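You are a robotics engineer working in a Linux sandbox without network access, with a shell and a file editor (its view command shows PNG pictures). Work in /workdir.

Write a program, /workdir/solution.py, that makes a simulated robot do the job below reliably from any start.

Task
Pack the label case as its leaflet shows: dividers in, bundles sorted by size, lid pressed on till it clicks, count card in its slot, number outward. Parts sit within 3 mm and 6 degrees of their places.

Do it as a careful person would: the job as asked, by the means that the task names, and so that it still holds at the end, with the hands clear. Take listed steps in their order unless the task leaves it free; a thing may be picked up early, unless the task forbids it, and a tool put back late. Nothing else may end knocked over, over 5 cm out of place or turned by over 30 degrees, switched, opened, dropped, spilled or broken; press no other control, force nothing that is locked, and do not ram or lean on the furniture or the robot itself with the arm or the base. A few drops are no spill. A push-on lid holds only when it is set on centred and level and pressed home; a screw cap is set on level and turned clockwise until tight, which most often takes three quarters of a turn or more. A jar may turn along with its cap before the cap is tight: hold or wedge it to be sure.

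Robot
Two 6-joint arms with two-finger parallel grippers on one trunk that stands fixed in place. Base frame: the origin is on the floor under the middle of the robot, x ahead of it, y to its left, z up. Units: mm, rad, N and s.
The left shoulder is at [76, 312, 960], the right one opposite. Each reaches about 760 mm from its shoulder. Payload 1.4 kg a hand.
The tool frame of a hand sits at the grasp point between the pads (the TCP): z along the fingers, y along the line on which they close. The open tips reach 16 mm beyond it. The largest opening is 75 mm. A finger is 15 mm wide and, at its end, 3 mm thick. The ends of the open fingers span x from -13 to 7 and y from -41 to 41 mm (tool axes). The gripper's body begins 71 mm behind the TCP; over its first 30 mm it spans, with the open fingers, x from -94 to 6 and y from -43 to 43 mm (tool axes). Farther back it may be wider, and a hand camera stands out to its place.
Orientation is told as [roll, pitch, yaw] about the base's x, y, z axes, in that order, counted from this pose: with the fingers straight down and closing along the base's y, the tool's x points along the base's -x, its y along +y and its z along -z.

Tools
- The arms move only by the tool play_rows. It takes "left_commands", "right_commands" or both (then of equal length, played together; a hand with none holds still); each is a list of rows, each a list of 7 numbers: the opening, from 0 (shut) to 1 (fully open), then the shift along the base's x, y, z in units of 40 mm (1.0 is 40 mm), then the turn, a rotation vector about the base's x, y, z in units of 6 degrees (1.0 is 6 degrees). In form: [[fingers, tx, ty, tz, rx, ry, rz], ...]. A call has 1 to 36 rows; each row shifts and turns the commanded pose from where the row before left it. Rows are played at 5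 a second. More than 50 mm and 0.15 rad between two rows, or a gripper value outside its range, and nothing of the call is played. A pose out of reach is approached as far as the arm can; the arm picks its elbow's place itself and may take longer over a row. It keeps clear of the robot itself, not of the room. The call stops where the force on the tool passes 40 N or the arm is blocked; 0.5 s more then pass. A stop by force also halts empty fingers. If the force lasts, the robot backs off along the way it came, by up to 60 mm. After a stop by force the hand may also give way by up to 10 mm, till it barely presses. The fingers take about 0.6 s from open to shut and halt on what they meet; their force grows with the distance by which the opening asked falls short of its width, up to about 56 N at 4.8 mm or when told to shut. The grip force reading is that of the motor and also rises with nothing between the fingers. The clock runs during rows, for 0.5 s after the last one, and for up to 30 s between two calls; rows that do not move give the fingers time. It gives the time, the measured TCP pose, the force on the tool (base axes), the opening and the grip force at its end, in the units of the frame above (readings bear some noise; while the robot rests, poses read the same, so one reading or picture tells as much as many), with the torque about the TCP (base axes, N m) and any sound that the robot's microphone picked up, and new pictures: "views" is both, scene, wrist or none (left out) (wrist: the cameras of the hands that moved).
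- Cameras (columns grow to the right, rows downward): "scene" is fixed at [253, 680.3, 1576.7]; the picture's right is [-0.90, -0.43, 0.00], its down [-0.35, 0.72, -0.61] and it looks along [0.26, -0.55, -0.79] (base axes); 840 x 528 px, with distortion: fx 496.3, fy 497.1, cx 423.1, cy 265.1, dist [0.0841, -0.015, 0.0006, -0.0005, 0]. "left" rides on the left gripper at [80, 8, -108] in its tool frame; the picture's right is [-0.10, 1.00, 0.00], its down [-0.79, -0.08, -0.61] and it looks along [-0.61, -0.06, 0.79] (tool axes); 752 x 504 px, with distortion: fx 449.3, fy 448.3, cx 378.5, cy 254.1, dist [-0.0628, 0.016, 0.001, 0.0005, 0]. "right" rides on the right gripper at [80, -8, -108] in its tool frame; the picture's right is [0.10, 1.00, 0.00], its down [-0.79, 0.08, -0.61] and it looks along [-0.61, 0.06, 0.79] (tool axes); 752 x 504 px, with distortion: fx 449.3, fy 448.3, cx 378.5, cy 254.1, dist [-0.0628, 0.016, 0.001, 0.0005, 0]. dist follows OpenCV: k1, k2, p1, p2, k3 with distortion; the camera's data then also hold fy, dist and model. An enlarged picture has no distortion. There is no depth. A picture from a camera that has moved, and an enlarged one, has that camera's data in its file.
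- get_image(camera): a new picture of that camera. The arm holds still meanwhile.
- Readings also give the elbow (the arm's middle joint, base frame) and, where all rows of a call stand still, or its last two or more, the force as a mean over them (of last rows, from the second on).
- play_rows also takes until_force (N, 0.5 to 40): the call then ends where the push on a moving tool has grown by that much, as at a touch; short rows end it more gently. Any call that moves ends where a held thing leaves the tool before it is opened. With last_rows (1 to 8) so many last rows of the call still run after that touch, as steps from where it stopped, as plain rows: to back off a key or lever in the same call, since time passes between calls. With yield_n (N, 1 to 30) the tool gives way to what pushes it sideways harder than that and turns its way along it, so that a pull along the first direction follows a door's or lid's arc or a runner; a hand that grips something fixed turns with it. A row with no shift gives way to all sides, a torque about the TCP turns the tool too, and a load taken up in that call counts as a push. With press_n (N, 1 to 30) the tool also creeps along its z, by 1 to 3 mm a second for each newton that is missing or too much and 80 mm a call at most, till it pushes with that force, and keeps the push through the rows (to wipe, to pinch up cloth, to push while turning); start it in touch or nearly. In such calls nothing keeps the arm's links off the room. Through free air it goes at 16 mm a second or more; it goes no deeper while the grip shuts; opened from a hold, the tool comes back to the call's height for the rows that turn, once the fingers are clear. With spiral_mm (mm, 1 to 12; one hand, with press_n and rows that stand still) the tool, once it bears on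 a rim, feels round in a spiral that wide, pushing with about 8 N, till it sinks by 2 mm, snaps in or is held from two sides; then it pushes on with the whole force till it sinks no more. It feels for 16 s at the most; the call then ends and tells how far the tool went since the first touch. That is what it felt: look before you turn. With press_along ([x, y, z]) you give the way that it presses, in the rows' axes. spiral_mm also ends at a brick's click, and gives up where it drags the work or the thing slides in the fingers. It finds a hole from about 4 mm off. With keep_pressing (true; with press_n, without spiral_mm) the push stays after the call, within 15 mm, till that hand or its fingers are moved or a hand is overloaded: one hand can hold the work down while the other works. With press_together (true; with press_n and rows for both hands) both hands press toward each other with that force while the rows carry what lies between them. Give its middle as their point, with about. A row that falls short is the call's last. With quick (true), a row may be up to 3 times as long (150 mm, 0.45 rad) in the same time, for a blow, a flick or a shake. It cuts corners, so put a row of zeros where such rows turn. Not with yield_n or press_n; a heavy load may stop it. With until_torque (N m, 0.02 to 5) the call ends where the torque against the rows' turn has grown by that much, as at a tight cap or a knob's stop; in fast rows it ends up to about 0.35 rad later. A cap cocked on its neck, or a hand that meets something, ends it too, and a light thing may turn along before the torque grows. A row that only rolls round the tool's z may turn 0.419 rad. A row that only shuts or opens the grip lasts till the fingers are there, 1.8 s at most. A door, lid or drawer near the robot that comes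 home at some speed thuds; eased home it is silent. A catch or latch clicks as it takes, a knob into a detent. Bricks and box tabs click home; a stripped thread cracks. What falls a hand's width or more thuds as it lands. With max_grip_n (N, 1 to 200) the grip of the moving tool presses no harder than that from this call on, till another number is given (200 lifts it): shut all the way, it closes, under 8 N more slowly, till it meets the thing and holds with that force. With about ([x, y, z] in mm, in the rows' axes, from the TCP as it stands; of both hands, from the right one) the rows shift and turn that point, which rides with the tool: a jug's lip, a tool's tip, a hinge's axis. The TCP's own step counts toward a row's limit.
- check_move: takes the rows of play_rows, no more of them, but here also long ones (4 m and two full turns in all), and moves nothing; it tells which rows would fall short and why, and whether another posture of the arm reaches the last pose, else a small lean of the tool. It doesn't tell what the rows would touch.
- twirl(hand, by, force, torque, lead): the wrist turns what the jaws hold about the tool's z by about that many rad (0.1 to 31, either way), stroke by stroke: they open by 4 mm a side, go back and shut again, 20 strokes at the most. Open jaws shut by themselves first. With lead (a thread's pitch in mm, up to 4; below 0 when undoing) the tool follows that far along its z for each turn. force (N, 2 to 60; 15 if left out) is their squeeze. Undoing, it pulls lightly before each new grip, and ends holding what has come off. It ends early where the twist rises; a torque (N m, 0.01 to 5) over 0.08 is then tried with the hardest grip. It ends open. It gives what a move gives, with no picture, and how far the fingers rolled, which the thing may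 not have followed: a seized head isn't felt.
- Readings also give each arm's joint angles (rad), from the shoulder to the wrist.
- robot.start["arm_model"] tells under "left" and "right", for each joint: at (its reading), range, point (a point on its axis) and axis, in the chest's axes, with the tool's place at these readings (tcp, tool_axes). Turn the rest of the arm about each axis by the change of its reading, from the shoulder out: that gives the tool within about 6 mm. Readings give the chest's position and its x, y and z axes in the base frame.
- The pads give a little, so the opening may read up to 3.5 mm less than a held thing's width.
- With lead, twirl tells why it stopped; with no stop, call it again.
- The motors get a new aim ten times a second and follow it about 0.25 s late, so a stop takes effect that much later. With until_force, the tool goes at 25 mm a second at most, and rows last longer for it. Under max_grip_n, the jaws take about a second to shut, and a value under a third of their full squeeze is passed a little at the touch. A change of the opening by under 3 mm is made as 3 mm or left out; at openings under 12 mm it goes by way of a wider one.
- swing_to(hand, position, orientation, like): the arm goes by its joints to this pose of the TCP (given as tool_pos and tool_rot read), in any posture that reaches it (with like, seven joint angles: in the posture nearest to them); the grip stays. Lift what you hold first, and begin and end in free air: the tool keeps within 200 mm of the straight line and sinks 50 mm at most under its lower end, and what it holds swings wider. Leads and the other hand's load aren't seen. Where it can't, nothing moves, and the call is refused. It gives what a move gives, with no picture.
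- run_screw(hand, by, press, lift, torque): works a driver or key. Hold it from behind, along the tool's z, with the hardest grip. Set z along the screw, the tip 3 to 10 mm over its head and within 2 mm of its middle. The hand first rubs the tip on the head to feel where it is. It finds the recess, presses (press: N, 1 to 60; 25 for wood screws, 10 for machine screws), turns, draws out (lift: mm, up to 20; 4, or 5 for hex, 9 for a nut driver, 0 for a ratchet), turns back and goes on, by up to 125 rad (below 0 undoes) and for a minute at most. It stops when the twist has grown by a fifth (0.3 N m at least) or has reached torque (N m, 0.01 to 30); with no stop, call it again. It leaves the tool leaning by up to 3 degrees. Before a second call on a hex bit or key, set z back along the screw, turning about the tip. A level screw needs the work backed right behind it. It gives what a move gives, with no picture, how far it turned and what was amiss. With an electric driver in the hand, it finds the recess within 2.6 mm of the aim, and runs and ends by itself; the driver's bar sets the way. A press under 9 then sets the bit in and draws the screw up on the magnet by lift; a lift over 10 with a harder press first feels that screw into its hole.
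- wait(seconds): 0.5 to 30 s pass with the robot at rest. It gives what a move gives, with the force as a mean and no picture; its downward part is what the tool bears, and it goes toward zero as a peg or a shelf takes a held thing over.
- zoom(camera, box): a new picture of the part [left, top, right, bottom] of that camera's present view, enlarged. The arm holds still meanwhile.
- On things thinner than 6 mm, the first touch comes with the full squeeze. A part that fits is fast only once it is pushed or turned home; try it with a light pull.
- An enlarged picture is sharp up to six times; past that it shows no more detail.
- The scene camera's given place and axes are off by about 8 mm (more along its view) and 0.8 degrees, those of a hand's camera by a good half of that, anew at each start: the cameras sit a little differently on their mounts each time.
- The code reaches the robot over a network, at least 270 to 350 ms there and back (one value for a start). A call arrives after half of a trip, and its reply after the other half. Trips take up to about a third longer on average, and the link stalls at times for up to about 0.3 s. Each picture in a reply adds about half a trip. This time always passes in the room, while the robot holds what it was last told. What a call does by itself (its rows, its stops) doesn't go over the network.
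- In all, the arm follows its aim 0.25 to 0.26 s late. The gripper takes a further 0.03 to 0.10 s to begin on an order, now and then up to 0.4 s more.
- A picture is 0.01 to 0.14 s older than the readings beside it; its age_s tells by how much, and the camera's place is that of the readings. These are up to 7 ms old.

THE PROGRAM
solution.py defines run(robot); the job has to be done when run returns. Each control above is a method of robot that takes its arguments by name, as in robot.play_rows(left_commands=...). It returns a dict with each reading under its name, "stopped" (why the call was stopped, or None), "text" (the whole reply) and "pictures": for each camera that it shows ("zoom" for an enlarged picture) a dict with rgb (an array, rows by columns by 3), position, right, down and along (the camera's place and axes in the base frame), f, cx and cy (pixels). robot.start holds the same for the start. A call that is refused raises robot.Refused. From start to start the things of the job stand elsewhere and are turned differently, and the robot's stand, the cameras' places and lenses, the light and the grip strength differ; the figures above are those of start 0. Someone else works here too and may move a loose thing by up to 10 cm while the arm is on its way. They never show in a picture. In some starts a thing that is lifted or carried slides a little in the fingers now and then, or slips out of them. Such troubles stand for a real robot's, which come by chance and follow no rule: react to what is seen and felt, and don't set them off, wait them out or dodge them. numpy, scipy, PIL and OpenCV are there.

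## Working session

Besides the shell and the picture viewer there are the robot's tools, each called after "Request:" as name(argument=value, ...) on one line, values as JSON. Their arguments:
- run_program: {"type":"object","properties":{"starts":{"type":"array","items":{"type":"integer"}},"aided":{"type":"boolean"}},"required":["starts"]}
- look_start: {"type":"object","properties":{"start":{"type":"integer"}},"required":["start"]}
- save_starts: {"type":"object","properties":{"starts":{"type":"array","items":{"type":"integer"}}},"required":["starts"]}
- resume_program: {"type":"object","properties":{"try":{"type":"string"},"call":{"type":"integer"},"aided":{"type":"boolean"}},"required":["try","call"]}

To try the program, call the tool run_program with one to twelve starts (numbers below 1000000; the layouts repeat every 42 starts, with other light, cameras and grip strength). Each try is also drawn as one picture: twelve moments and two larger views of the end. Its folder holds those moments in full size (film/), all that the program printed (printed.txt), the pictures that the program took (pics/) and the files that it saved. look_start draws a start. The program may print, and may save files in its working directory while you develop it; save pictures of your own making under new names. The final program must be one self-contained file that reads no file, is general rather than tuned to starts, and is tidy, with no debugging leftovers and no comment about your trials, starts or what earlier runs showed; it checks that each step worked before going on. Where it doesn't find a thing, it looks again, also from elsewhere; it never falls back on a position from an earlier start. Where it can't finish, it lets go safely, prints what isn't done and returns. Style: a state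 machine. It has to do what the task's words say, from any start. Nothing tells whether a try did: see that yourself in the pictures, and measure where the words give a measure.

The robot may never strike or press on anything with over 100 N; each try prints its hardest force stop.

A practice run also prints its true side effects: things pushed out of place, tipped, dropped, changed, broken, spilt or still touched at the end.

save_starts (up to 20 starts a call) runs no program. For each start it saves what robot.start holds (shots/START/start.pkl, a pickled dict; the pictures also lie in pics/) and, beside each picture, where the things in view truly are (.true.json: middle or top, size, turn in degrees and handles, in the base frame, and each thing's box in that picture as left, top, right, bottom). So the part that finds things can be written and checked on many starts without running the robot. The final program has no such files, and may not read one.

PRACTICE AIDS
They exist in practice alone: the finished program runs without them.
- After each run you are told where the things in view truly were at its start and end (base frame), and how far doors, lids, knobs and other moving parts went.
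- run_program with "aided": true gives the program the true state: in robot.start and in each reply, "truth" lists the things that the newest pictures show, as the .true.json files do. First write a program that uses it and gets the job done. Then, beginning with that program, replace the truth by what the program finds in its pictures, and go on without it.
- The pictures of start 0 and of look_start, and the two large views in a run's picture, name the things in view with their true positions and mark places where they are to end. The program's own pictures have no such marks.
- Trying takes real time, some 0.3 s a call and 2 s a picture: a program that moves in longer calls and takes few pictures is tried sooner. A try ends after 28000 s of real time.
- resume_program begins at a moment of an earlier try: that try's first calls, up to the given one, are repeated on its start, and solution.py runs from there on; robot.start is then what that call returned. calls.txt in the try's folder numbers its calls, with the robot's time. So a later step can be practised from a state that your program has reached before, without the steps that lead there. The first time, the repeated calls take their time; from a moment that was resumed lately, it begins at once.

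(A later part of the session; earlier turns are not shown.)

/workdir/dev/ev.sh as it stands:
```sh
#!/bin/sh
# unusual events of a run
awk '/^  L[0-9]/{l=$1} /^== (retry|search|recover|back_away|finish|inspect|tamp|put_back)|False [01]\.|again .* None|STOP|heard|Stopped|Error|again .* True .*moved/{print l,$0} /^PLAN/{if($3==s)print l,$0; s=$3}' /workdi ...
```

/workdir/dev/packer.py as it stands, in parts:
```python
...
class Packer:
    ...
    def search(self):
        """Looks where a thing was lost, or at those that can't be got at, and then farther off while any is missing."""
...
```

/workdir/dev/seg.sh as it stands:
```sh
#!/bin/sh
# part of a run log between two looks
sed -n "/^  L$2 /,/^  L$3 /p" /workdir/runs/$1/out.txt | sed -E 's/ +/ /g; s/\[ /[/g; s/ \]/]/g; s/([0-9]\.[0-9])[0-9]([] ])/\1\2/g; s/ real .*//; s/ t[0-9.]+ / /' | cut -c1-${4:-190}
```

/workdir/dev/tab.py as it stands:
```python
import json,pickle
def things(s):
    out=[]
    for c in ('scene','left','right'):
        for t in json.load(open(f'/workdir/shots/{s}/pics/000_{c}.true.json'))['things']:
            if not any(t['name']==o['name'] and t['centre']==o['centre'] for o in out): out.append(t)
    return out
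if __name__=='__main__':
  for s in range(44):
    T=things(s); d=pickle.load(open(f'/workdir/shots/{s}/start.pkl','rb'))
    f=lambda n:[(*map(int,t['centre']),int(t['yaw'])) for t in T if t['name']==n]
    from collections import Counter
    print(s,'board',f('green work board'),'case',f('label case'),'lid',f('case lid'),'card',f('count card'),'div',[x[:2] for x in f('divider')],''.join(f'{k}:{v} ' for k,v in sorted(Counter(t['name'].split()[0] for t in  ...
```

```bash
cd /workdir/dev && cat d1.py d3.py dbg.py | cut -c1-260
```

```text
# caches views with dividers (held, or just seated, or inspected)
from rp import *
V=[]
for d in sorted(glob.glob('/workdir/runs/02[13]_start*')):
    r=os.path.basename(d); L=load(r); nh=0
    for i,e in enumerate(L[:170]):
        w,a=state(e); held=bool(w.held and w.held.kind=='divider')
        seat=[t for t in w.things if t.kind=='divider' and w.in_case(t)]; nb=sum(t.kind in SIZES and t.packed for t in w.things)
        tag='held' if held and i%2 and nh<5 else 'verify' if e['st']=='verify' and nb==0 and seat and not any(t.kind in SIZES and w.in_case(t) for t in w.things) else 'inspect' if e['st']=='inspect' and not any(t.kind=='lid' and t.packed for t in w.things) els
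        if tag:
            nh+=held; g=w.as_gripped; w.find_held=lambda *a:None; v=w.observe(a); del w.find_held; a.robot=None; v.image=v.image.astype(np.float16); v.__dict__.pop('balanced',0); v.__dict__.pop('materials',0)
            V.append((r,i,tag,w,a,v,[np.array(u['centre'])-e['W'] for u in e['truth'] if u['name']=='divider']))
pickle.dump(V,open('/tmp/d1.pkl','wb')); print(len(V))
from rp import *
V=pickle.load(open('/tmp/d1.pkl','rb'))
for r,i,tag,w,a,v,tr in V: v.image=v.image.astype(np.float32); refresh(w)
ep=packer.edge_probes
def propped(t,where):
    out=[]
    for ax,side in ((Y,X),(-Y,-X),(-X,Y),(X,-Y)):
        e=pose(side*t.half-Z*t.half); out.append(where@e@turn(ax,.27)@inverse(e))
    return out
for K in (1,2.5,4):
    def ep_(view,thing,others):
        p=ep(view,thing,others)
        return p and p._replace(shaded=np.where(p.shaded,K,max(K-2,0)).astype(float))
    packer.edge_probes=ep_
    R={}
    for r,i,tag,w,a,v,tr in V:
        if tag=='held':
            f=fit_thing(v,'divider',a.tool@w.as_gripped,w.others(w.held),spread(0.3,(0.007,0.003,0.007),a.tool),6)
            g=fit_thing(v,'divider',a.tool@w.as_gripped,w.others(w.held),spread((3,.3,3),(0.01,0.1,0.01),a.tool),25)
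            R.setdefault(tag,[]).append((f.share,g.share-f.share)); continue
        for t in [t for t in w.things if t.kind=='divider' and w.in_case(t)]:
            g=min((w.case.pose@s.goal for s in STEPS[:2]),key=lambda g:length(g[:3,3]-t.middle)); z=min(tr,key=lambda p:length(p-g[:3,3])) if tr else None
            sp=spread((.8,.8,.1),(.005,.005,.03)); f=fit_thing(v,'divider',g,w.others(t),sp,6)
            if f.count<25 or z is None or length(z-g[:3,3])>25: continue
            alt=max(fit_thing(v,'divider',p,w.others(t),spread(1.5,.04),8).share for p in propped(t,g)[:2])
            if abs(z[2]-17)>2: print('  bad',r,i,tag,'%.2f %.2f'%(f.share,alt)); continue
            R.setdefault(tag,[]).append((f.share,alt-f.share))
    for k,x in R.items(): x=np.array(x); print(K,k,len(x),np.percentile(x[:,0],[0,5,25,50,75]).round(2),'alt-',np.percentile(x[:,1],[50,90,97,100]).round(2))
import sys,os,pickle,json,glob,time
os.environ.setdefault('OMP_NUM_THREADS','1'); os.environ.setdefault('OPENBLAS_NUM_THREADS','1')
sys.path.insert(0,'/workdir/dev')
import packer
from packer import *
from mont import mont
from tab import things as truth
np.set_printoptions(precision=2,suppress=True,linewidth=200)
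def draw(v,things,scale=1):
    im=cv2.resize(v.image[...,::-1].clip(0,255).astype(np.uint8),None,fx=scale,fy=scale,interpolation=cv2.INTER_CUBIC)
    for t in things:
        S=edge_probes(v,t,[o for o in things if o is not t])
        if S:
            o,sc=edge_matches(v,S,3); good=(sc*np.exp(-.5*(o/.8)**2)).max(1)
            for u,g in zip(S.pixels,good): cv2.circle(im,tuple((((u+.5)*scale-.5)*16).astype(int).tolist()),9,(0,0,255) if g<.15 else (255,255,0),-1,cv2.LINE_AA,4)
    return im
def case_of(s):
    c=[t for t in truth(s%42) if t['name']=='count card'][0]['centre']; return pose([c[0]+87.6,c[1]-245,740])
```

```bash
cd /workdir/dev && cat > lg.py <<'E'
import re,glob,sys,collections,numpy as np
H=collections.defaultdict(list)
for f in sorted(sum([glob.glob(f'/workdir/runs/{p}_start*/out.txt') for p in sys.argv[1:]],[])):
    st=''
    for l in open(f):
        if l.startswith('== '): st=l.split()[1]
        if l.startswith('  L'): L=l.split()[0]
        m=re.search(r'^  again (\w+) True (\S+)/(\d+)',l)
        if m:
            k='bundle' if m[1].endswith('xl') else m[1]; H[k,st].append(float(m[2]))
            if k=='bundle' and float(m[2])<.66: print(f[14:-8],L,st,re.sub(' +',' ',re.sub('moved.*ERR','ERR',l.strip()))[:120])
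for k,v in sorted(H.items()): v=np.array(v); print(k,len(v),np.percentile(v,[0,2,5,25,50,95]).round(2))
E
python lg.py 021 023 | tail -60
```

```text
021_start102 L33 approach again xl True 0.47/66 at [-279.08 123.44 3.91] [90. 0. 85.] ERR [ 0.5 -0.6 -0.1]
021_start102 L43 verify again xl True 0.59/74 at [-129.16 195.82 13.91] [-90. 0. 140.] ERR [-0.6 -0.2 -0.1]
021_start102 L115 approach again xxxl True 0.62/84 at [-263.15 -93.99 11.05] [ 5. 25. -172.] ERR [0.5 0. 1. ]
021_start108 L116 approach again xxxl True 0.61/88 at [-264.41 24.17 9.84] [ -2. -22. 4.] ERR [ 0.2 0.2 -0.2]
021_start54 L70 approach again xl True 0.49/154 at [-242.99 -234.51 18.79] [ -1. -1. 152.] ERR [ 3.6 -2.5 6.8]
021_start54 L170 verify again xxxl True 0.59/113 at [-56.52 -54.44 15.96] [-0. 0. 1.] ERR [ 8.1 0.6 -6. ]
021_start54 L200 choose again xxxl True 0.46/67 at [-54.72 -58.75 17.65] [-1. 2. -1.] ERR [ 6.9 -7.7 -4.3]
023_start131 L147 verify again xxxl True 0.54/102 at [-28.75 -22.07 20.99] [-4. -3. -1.] ERR [ 2.8 -1.1 -3. ]
023_start131 L148 verify again xxxl True 0.53/108 at [-28.1 -23.71 22.19] [ 2. -13. -8.] ERR [ 3.5 -2.7 -1.8]
023_start131 L201 verify again xxxl True 0.62/114 at [-28.63 -24.1 22.08] [-3. -3. -0.] ERR [ 3. -1.1 -0.9]
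023_start131 L202 verify again xxxl True 0.60/103 at [-28.24 -25.03 21.71] [ 1. -14. -5.] ERR [ 3.4 -2. -1.3]
023_start131 L205 approach again xxxl True 0.65/129 at [-28.96 -24.38 25.13] [-0. -9. 0.] ERR [ 2.6 -1.4 2.1]
023_start131 L214 verify again xxxl True 0.48/96 at [-28.35 -22.35 20.81] [ 0. -7. 0.] ERR [ 1.2 0.6 -2.2]
023_start131 L255 verify again xxxl True 0.49/100 at [-27.03 -22.4 16.01] [-0. -0. 1.] ERR [ 4.6 -1.4 -13. ]
023_start131 L313 inspect again xxxl True 0.53/66 at [-27.93 -15.69 15.99] [-0. -0. 4.] ERR [ 0.7 -2.7 -8. ]
023_start133 L41 approach again xl True 0.65/103 at [-186.02 192.82 12.02] [-180. 0. -0.] ERR [ 0.6 -0.2 0. ]
023_start138 L97 verify again xxl True 0.57/126 at [-207.59 -225.64 13.89] [-90. 0. 40.] ERR [ 1. 0.4 -0.1]
023_start147 L114 approach again xxxl True 0.64/108 at [-282.7 47.99 3.93] [-90. 0. 87.] ERR [-0.1 4. -0.1]
023_start151 L47 approach again xl True 0.61/100 at [-159.32 -343.27 3.92] [90. 0. 10.] ERR [ 1.3 -0.3 -0.1]
023_start151 L51 verify again xl True 0.63/108 at [-210.44 -273.28 13.93] [ 90. 0. -160.] ERR [ 0.2 0.7 -0.1]
023_start151 L129 approach again xxxl True 0.58/103 at [-232.74 36.27 2.88] [ -11. 85. -143.] ERR [ 5.9 7.3 -9.1]
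023_start63 L68 verify again xxl True 0.52/91 at [-0.95 25.39 16. ] [ 0. -0. -14.] ERR [-10.4 -3.6 -8. ]
023_start63 L70 verify again xxl True 0.47/107 at [-0.16 27.33 20.63] [-2. 2. -2.] ERR [-9.6 -1.7 -3.4]
023_start63 L71 approach again xxl True 0.46/123 at [ 4.72 26.23 16. ] [-0. -0. 0.] ERR [-4.7 -2.8 -8. ]
023_start63 L159 approach again xxxl True 0.64/105 at [-282.58 48.82 3.92] [-90. 0. 87.] ERR [ 0. 4.8 -0.1]
023_start63 L166 verify again xxxl True 0.48/111 at [-209.91 -185.35 13.05] [ 154. -0. -120.] ERR [ 1.7 -1.3 1. ]
('bundle', 'approach') 260 [0.46 0.61 0.68 0.89 0.94 1.  ]
('bundle', 'choose') 63 [0.46 0.72 0.77 0.88 0.94 0.99]
('bundle', 'identify') 12 [0.68 0.68 0.69 0.77 0.83 0.96]
('bundle', 'inspect') 108 [0.53 0.78 0.81 0.85 0.92 0.99]
('bundle', 'verify') 246 [0.47 0.53 0.64 0.83 0.89 1.  ]
('card', 'approach') 18 [0.68 0.68 0.68 0.75 0.86 0.92]
('card', 'choose') 7 [0.57 0.58 0.58 0.62 0.7  0.71]
('card', 'inspect') 8 [0.6  0.6  0.61 0.64 0.65 0.68]
('card', 'verify') 17 [0.6  0.61 0.63 0.64 0.69 0.74]
('cloth', 'identify') 16 [0.46 0.46 0.46 0.52 0.54 0.6 ]
('divider', 'approach') 64 [0.47 0.5  0.52 0.65 0.76 0.92]
('divider', 'choose') 14 [0.47 0.47 0.48 0.52 0.59 0.9 ]
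('divider', 'inspect') 24 [0.46 0.46 0.47 0.52 0.7  0.95]
('divider', 'verify') 57 [0.46 0.46 0.48 0.56 0.69 0.98]
('lid', 'approach') 35 [0.46 0.47 0.55 0.68 0.76 0.83]
('lid', 'choose') 7 [0.64 0.66 0.68 0.78 0.8  0.84]
('lid', 'inspect') 8 [0.78 0.78 0.78 0.8  0.82 0.9 ]
('lid', 'verify') 23 [0.45 0.45 0.46 0.68 0.82 0.9 ]
```

```bash
cd /workdir/dev && cat > cnt.py <<'E'
import re,glob,sys,collections,numpy as np
for f in sorted(sum([glob.glob(f'/workdir/runs/{p}_start*/out.txt') for p in sys.argv[1:]],[])):
    C=collections.Counter(); kind='';t=0
    for l in open(f):
        if l.startswith('PLAN'): kind=l.split()[3]+l.split()[2]+('' if ' pack ' in l else 'r' if ' relay ' in l else 's')
        if l.startswith('== '):
            st=l.split()[1]
            if st in('retry','put_back','recover','back_away','search'): C[kind+':'+st]+=1
        if 'STOP' in l and 'until_force' not in l: C['STOP']+=1
        m=re.match(r'   #\d+ t(\d+)',l)
        if m: t=m[1]
    print(f[14:-8],t,' '.join(f'{k}×{v}' for k,v in C.items()),'|',l.strip()[:40] if 'packed' not in l else '')
E
python cnt.py 021 023
```

```text
021_start102 969 STOP×1 xxxl10r:recover×1 xxxl10r:search×1 lid11:retry×8 lid11:put_back×1 | 
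021_start108 850 xxxl9:back_away×2 xxxl10r:search×1 STOP×1 xxxl10:recover×1 xxxl10:search×1 lid11:retry×2 | 
021_start110 632  | 
021_start111 876 divider0:retry×8 divider0:put_back×1 lid11:retry×3 | 
021_start113 801 divider1:retry×9 divider1:put_back×1 divider1:search×14 | Not done: xl, xl, xxl, xxl, xxl, xxxl, x
021_start125 620 xxxl8:search×1 | 
021_start47 1654 :back_away×1 divider1r:retry×1 divider1:retry×1 xl2:retry×104 xl2:put_back×13 | Not done: xl, xl, xxl, xxl, xxl, xxxl, x
021_start54 1470 divider0:back_away×1 divider1r:retry×3 xl2:retry×8 xl2:put_back×1 xl2:search×1 xxxl10:retry×1 card12:retry×17 card12:put_back×1 | 
021_start59 637 xl2:retry×16 STOP×1 xl2:put_back×2 xl2r:search×1 xl2:search×8 | Not done: xl, xl, xxl, xxl, xxl, xxxl, x
021_start63 258 divider1:search×14 | Not done: divider, xl, xl, xxl, xxl, xxl
021_start74 745 card12:search×1 | 
021_start86 194 :search×15 | Not done: divider, divider, xl, xl, xxl,
023_start113 865 xxxl9:retry×1 xxxl9:put_back×1 xxxl10:retry×1 xxxl10:put_back×1 xxxl10:back_away×1 | 
023_start131 2499 divider1r:retry×1 xxxl7:retry×11 xxxl7:search×2 xxxl8:retry×2 lid11:retry×32 lid11:put_back×4 lid11:search×8 | Not done: lid, card
023_start133 768 xxl5:search×1 | 
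023_start137 725 xxxl10:back_away×1 | 
023_start138 1992 divider1r:retry×1 divider1:retry×1 lid11:retry×16 lid11:put_back×2 STOP×1 lid11:recover×1 lid11:search×12 | Not done: lid, card
023_start143 739 xxl6:back_away×1 | 
023_start147 764 STOP×11 divider1:back_away×5 divider1:retry×1 xxxl10r:back_away×2 card12:back_away×1 | 
023_start151 1812 lid0s:search×1 divider0:retry×1 xxxl10r:back_away×1 lid11:retry×8 lid11:put_back×1 STOP×1 lid11:search×14 | Not done: lid, card
023_start47 1655 divider1r:retry×1 lid11:retry×8 lid11:put_back×1 lid11:back_away×1 lid11:search×12 | Not done: lid, card
023_start59 745 xxl6:back_away×2 | 
023_start63 1194 STOP×4 divider1:back_away×2 xxl5:search×7 xxxl10r:back_away×1 | 
023_start86 844 divider0r:retry×3 xxl6r:search×1 card12:retry×2 | 
```

```bash
cd /workdir/dev && sh ev.sh 023_start86 100; sh seg.sh 023_start86 160 176 200 | sed -E 's/tool \[[^]]*\] //; s/ b[0-9.]+\/[0-9]+//; s/slide.*ERR/ERR/'
```

```text
L7 PLAN step 0 lid at [-127 0 12] right w 56 gap 7 slide cost -27 grip [0 -3 0] skew 0
L9 PLAN step 0 case at [-1 -1 0] left w 3 gap 7 slide cost 9 grip [0 -45 0] skew 0
L11 PLAN step 0 divider at [-33 245 13] left w 2 gap 7 relay cost 9 grip [0 -30 180] skew 6
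L16 == retry #67 
L21 == retry #80 
L25 == retry #92 
L31 PLAN step 0 divider at [-50 135 17] right w 2 gap 7 pack cost 2 grip [0 -39 180] skew 0
L84 again xxl False 0.01/123 at [-191 -163 12 ] [0 0 102] ERR [-2 75 -0 ]
L84 == search #293 
L86 again cloth False 0.02/90 at [-339 -112 10] [92 -1 135] moved [0 0 0] [0 0 0] 
L86 PLAN step 6 xxl at [-189 -255 12] right w 27 gap 7 pack cost 2 grip [0 -27 180] skew 0
L139 == inspect #444 
L140 again divider False 0.31/85 at [-50 38 17 ] [0 0 0] ERR [-0 -0 0 ]
L151 #478 t719 r n15 g0 d [0 0 0] w 55 58  {'press_n': 26, 'press_along': [0, 0, -1]} EXTRA {'heard'
L154 PLAN step 12 card at [-88 245 20] right w 2 gap 7 pack cost 5 grip [0 -51 0] skew 6
L162 == retry #522 
L169 == retry #539 
L177 == inspect #564 
L178 == finish #566 
 L160 #516 lag -0.4 case [-32.6 -1.1] 0.8 c0.78/318 h0.95/37 h0.95/38 off [0.9 -0.2 14.2] [0.1 0.0 0.2] ERR [2. -0.4 0.2]
 #517 r n1 g0 d [-0.0 -0.1 0.3] w 0.7 58.1 F [0.2, 0.4, 0.1] 
 L161 #518 lag -0.5 case [-32.6 -1.0] 0.8 c0.71/315 h0.92/37 h0.86/36 off [0.5 -0.3 14.0] [0.0 0.4 0.2] ERR [1.5 -0.4 1.]
 #519 r n1 g0 d [-0.0 0.3 -2.9] w 0.7 58.1 F [4.4, -1.5, 1.5] 
 #520 r n1 g0 d [0. 0.0 -2.9] w 0.7 58.2 F [-1.1, -0.6, 3.0] 
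 #521 r n1 g0 d [0. 0.0 -3.] w 0.7 57.9 F [0.1, -1.0, 5.5] 
 L162 #522 lag 4.5 case [-32.6 1.3] 0.8 c0.74/312 h0.81/37 h0.92/37 off [-0.2 -0.9 11.9] [0.4 0.3 -0.0] ERR [2. 0.3 0.9]
== retry #522
 #523 r n4 g0 d [-0.1 2.5 19.5] w 0.7 58.4 F [3.5, -0.8, -0.7] 
== carry #523
 #524 r n4 g0 d [0.1 1.0 6.] w 0.7 58.2 F [3.2, -0.9, 0.0] 
 L163 #525 lag -0.3 case [-32.3 2.1] 0.8 c0.80/238 h1.00/37 h1.00/36 off [1.2 1. 29.5] [0.1 0.1 0.0] ERR [1.6 1.1 0.6]
== insert #525
 #526 r n4 g0 d [-0.4 -1.7 -14.8] w 0.7 58.3 F [-0.2, 0.1, 1.4] 
 L164 #527 lag 1.3 case [-32.7 -0.2] 0.7 c0.84/271 h0.92/37 h0.89/36 off [-1.3 2.3 17.3] [0.1 0.3 0.2] ERR [1.6 -0.9 1.4]
 #528 r n1 g0 d [0.7 -3.3 -1.0] w 0.7 58.5 F [-3.2, 1.4, 1.0] 
 L165 #529 lag 0.5 case [-32.6 -1.1] 0.7 c0.78/313 h0.84/37 h0.83/36 off [-0.9 0.1 15.1] [0.2 0.1 0.1] ERR [2. -1. 1.1]
 #530 r n1 g0 d [0.0 -0.7 0.4] w 0.7 57.7 F [-2.4, 1.6, 1.1] 
 L166 #531 lag 0.5 case [-32.7 -1.1] 0.8 c0.77/311 h0.97/37 h1.00/37 off [-0.0 -0.6 15.9] [0.2 -0.0 0.2] ERR [1.8 -0.9 1.]
 #532 r n1 g0 d [0.1 -0.1 -0.4] w 0.7 57.9 F [4.4, -0.8, -1.1] 
 L167 #533 lag -0.7 case [-32.7 -1.5] 0.8 c0.78/286 h0.92/37 h0.89/37 off [-0.4 -1.2 13.3] [0.1 0.3 -0.2] ERR [1.6 -0.8 0.4]
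 #534 r n1 g0 d [0.2 -0.4 0.9] w 0.7 57.8 F [5.7, -1.5, -1.2] 
 L168 #535 lag 0.1 case [-32.8 -1.1] 0.8 c0.81/300 h0.92/37 h0.95/37 off [-0.0 -2.0 14.9] [0.2 0.3 -0.2] ERR [1.8 -1.2 0.9]
 #536 r n1 g0 d [0.0 0.6 -2.9] w 0.7 58.5 F [-1.8, 0.4, 0.2] 
 #537 r n1 g0 d [0. 0.0 -3.0] w 0.7 58.3 F [0.1, -0.6, 2.3] 
 #538 r n1 g0 d [0. 0.0 -3.0] w 0.7 58.4 F [-2.8, -0.3, 3.4] 
 L169 #539 lag 4.6 case [-32.6 0.0] 0.8 c0.69/326 h0.89/37 h0.89/36 off [0.3 -2.5 11.9] [0.3 0.3 -0.2] ERR [1.4 -0.6 1.]
== retry #539
 #540 r n4 g0 d [0.5 0.8 19.5] w 0.7 58.0 F [-0.5, 0.4, -1.0] 
== carry #540
 #541 r n4 g0 d [-0.1 2.8 5.4] w 0.7 57.3 F [3.0, -0.3, -1.0] 
 L170 #542 lag -0.8 case [-32.3 1.9] 0.8 c0.79/214 h0.97/37 h0.97/37 off [1.0 -2.0 29.4] [0.3 -0.0 -0.2] ERR [2.4 0.9 0.5]
== insert #542
 #543 r n4 g0 d [-0.2 3.2 -15.2] w 0.7 58.0 F [0.2, -0.2, 0.9] 
 L171 #544 lag 3.0 case [-32.5 2.0] 0.8 c0.75/284 h0.78/37 h0.90/39 off [1.2 0.4 19.3] [0.1 0.1 -0.1] ERR [1.4 1.5 1.3]
 #545 r n1 g0 d [-0.5 0.1 -1.2] w 0.7 57.9 F [-0.3, 1.2, 1.1] 
 L172 #546 lag 1.6 case [-32.5 0.9] 0.9 c0.80/287 h0.78/37 h0.85/40 off [0.7 2.4 17.0] [0.1 0.1 -0.2] ERR [2.2 1.2 1.]
 #547 r n1 g0 d [0.1 -1.2 -0.4] w 0.7 58.0 F [-1.8, 0.7, 0.6] 
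 L173 #548 lag 0.7 case [-32.6 0.1] 0.8 c0.71/299 h0.68/37 h0.85/39 off [0.6 2.1 15.8] [0.2 0.0 0.2] ERR [1.8 0.2 0.8]
 #549 r n1 g0 d [-0.0 -0.6 -0.1] w 0.7 57.1 F [1.0, 0.6, 0.9] 
 L174 #550 lag 0.2 case [-32.6 -0.3] 0.8 c0.76/323 h0.92/37 h0.95/37 off [-0.1 2.0 15.0] [0.2 0.0 0.3] ERR [1.9 -0.4 1.1]
 #551 r n1 g0 d [0.2 -0.3 0.2] w 0.7 58.2 F [-4.4, 0.2, 0.3] 
 L175 #552 lag 0.4 case [-32.7 -0.7] 0.8 c0.75/312 h1.00/37 h0.95/37 off [-0.0 1.7 15.2] [0.2 0.0 -0.0] ERR [1.9 -1. 1.2]
 #553 r n1 g0 d [-0.1 -0.3 -3.] w 0.7 58.3 F [2.7, -0.7, 0.0] 
 #554 r n1 g0 d [0. 0.0 -3.0] w 0.7 57.8 F [-2.8, 0.1, 1.2] 
 #555 r n1 g0 d [0. 0.0 -3.] w 0.7 58.1 F [-3.4, 0.9, 0.8] 
 #556 r n1 g0 d [0. 0.0 -3.] w 0.7 57.7 F [0.9, -1.0, 0.5] 
 #557 r n1 g0 d [0. 0.0 -3.] w 0.7 58.1 F [1.1, -0.9, 1.2] 
 #558 r n1 g0 d [0. 0. -0.9] w 0.7 58.2 F [2.0, -0.6, 2.5] 
 L176 #559 lag 1.6 case [-32.8 0.0] 0.7 c0.56/360 h0.87/15 h0.81/16 off [0.0 0.9 1.0] [0.3 0.3 -0.0] ERR [1.8 -1. 1.]
```

```bash
cd /workdir/dev && sh ev.sh 023_start147 170; sh ev.sh 023_start63 170 | head -20
```

```text
L8 PLAN step 0 divider at [-33 245 13] left w 2 gap 7 pack cost 0 grip [0 -18 0] skew 0
L15 #47 t99 l n1 g16 d [-4 -0 -3] w 15 0  STOP  1 (left hand): the force on the tool passed its limit at 40 N (the readings are from after the stop); the commanded pose i
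L15 == back_away #47 
L15 #48 t101 l n4 g16 d [-1 -0 29] w 15 0  STOP  4 (left hand): the force on the tool passed its limit at 40 N (the readings are from after the stop); the commanded pose 
L16 PLAN step 1 divider at [18 243 13] left w 2 gap 7 pack cost 1 grip [0 -12 180] skew 0
L17 #56 t117 l n1 g16 d [-1 -0 -0] w 15 0  STOP  1 (left hand): the force on the tool passed its limit at 40 N (the readings are from after the stop); the commanded pose 
L17 == back_away #56 
L17 #57 t119 l n4 g16 d [-3 -0 30] w 15 0  STOP  4 (left hand): the force on the tool passed its limit at 40 N (the readings are from after the stop); the commanded pose 
L17 #58 t120 l n16 g75 d [-73 5 100] w 75 0  STOP  4 (left hand): the force on the tool passed its limit at 40 N (the readings are from after the stop); the commanded pos
L17 == back_away #58 
L17 #59 t122 l n4 g75 d [-5 -0 29] w 75 0  STOP  4 (left hand): the force on the tool passed its limit at 40 N (the readings are from after the stop); the commanded pose 
L18 PLAN step 1 divider at [22 245 13] left w 2 gap 7 pack cost 2 grip [0 -27 0] skew 0
L19 #64 t134 l n2 g16 d [9 -0 -0] w 15 0  STOP  2 (left hand): the force on the tool passed its limit at 40 N (the readings are from after the stop); the commanded pose i
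L19 == back_away #64 
L19 #65 t136 l n4 g16 d [-3 -0 30] w 15 0  STOP  4 (left hand): the force on the tool passed its limit at 40 N (the readings are from after the stop); the commanded pose 
L19 #66 t138 l n17 g75 d [-65 -4 107] w 75 0  STOP  3 (left hand): the force on the tool passed its limit at 40 N (the readings are from after the stop); the commanded po
L19 == back_away #66 
L20 PLAN step 1 divider at [22 245 13] left w 2 gap 7 pack cost 2 grip [0 -27 180] skew 6
L24 == retry #85 
L114 == back_away #346 
L114 #348 t524 r n26 g75 d [-66 -32 81] w 74 0  STOP  6 (right hand): the arm was blocked (arm near the robot's body); the commanded pose is now the measured one EXTRA {'
L114 == back_away #348 
L115 PLAN step 10 xxxl at [-282 44 4] right w 44 gap 7 relay cost 7 grip [-0 80 -90] skew 0
L120 again xxxl False 0.11/107 at [-201 -186 12 ] [0 0 -120] ERR [6 -5 0 ]
L121 PLAN step 10 xxxl at [-208 -181 12] right w 27 gap 7 pack cost 2 grip [0 -30 180] skew 0
L130 == inspect #397 
L138 #425 t655 l n15 g0 d [0 0 0] w 55 56  {'press_n': 26, 'press_along': [0, 0, -1]} EXTRA {'heard': 'snap', 'stops so far': '10, the hardest at 40 N'}
L144 #452 t695 l n17 g75 d [-32 -5 7] w 75 0  STOP  1 (left hand): the force on the tool passed its limit at 40 N (the readings are from after the stop); the commanded po
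L144 == back_away #452 
L145 PLAN step 12 card at [-51 -117 24] right w 2 gap 7 pack cost 1 grip [0 15 180] skew 0
L154 == inspect #486 
L155 == finish #489 
L8 PLAN step 0 divider at [-33 245 13] left w 2 gap 7 pack cost 0 grip [0 -18 0] skew 0
L14 #45 t98 l n2 g16 d [-8 0 -5] w 15 0  STOP  1 (left hand): the force on the tool passed its limit at 40 N (the readings are from after the stop); the commanded pose is
L14 == back_away #45 
L14 #46 t100 l n4 g16 d [-3 -0 30] w 16 0  STOP  4 (left hand): the force on the tool passed its limit at 40 N (the readings are from after the stop); the commanded pose 
L14 #47 t101 l n17 g75 d [-66 -4 121] w 52 0  STOP  3 (left hand): the force on the tool passed its limit at 40 N (the readings are from after the stop); the commanded po
L14 == back_away #47 
L14 #48 t103 l n4 g75 d [-5 -0 30] w 74 0  STOP  4 (left hand): the force on the tool passed its limit at 40 N (the readings are from after the stop); the commanded pose 
L15 PLAN step 1 divider at [22 245 13] left w 2 gap 7 pack cost 1 grip [0 -12 180] skew 6
L67 again xxl False 0.43/121 at [-0 27 16 ] [0 0 0] ERR [-9 -1 -8 ]
L69 again xxl False 0.36/101 at [-1 25 16 ] [0 -0 -14] ERR [-10 -3 -8 ]
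L70 PLAN step 5 xxl at [-0 27 21] left w 27 gap 7 pack cost 5 grip [0 -21 0] skew 11
L71 == search #208 
L74 again lid False 0.11/137 at [-126 0 12] [-0 -0 -0] ERR [29 -7 0]
L74 == search #216 
L78 == search #226 
L82 == search #236 
L86 == search #246 
L90 == search #256 
L94 == search #266 
L96 again xxl False 0.43/83 at [4 29 15] [-0 -0 7] ERR [-5 0 -8 ]
```

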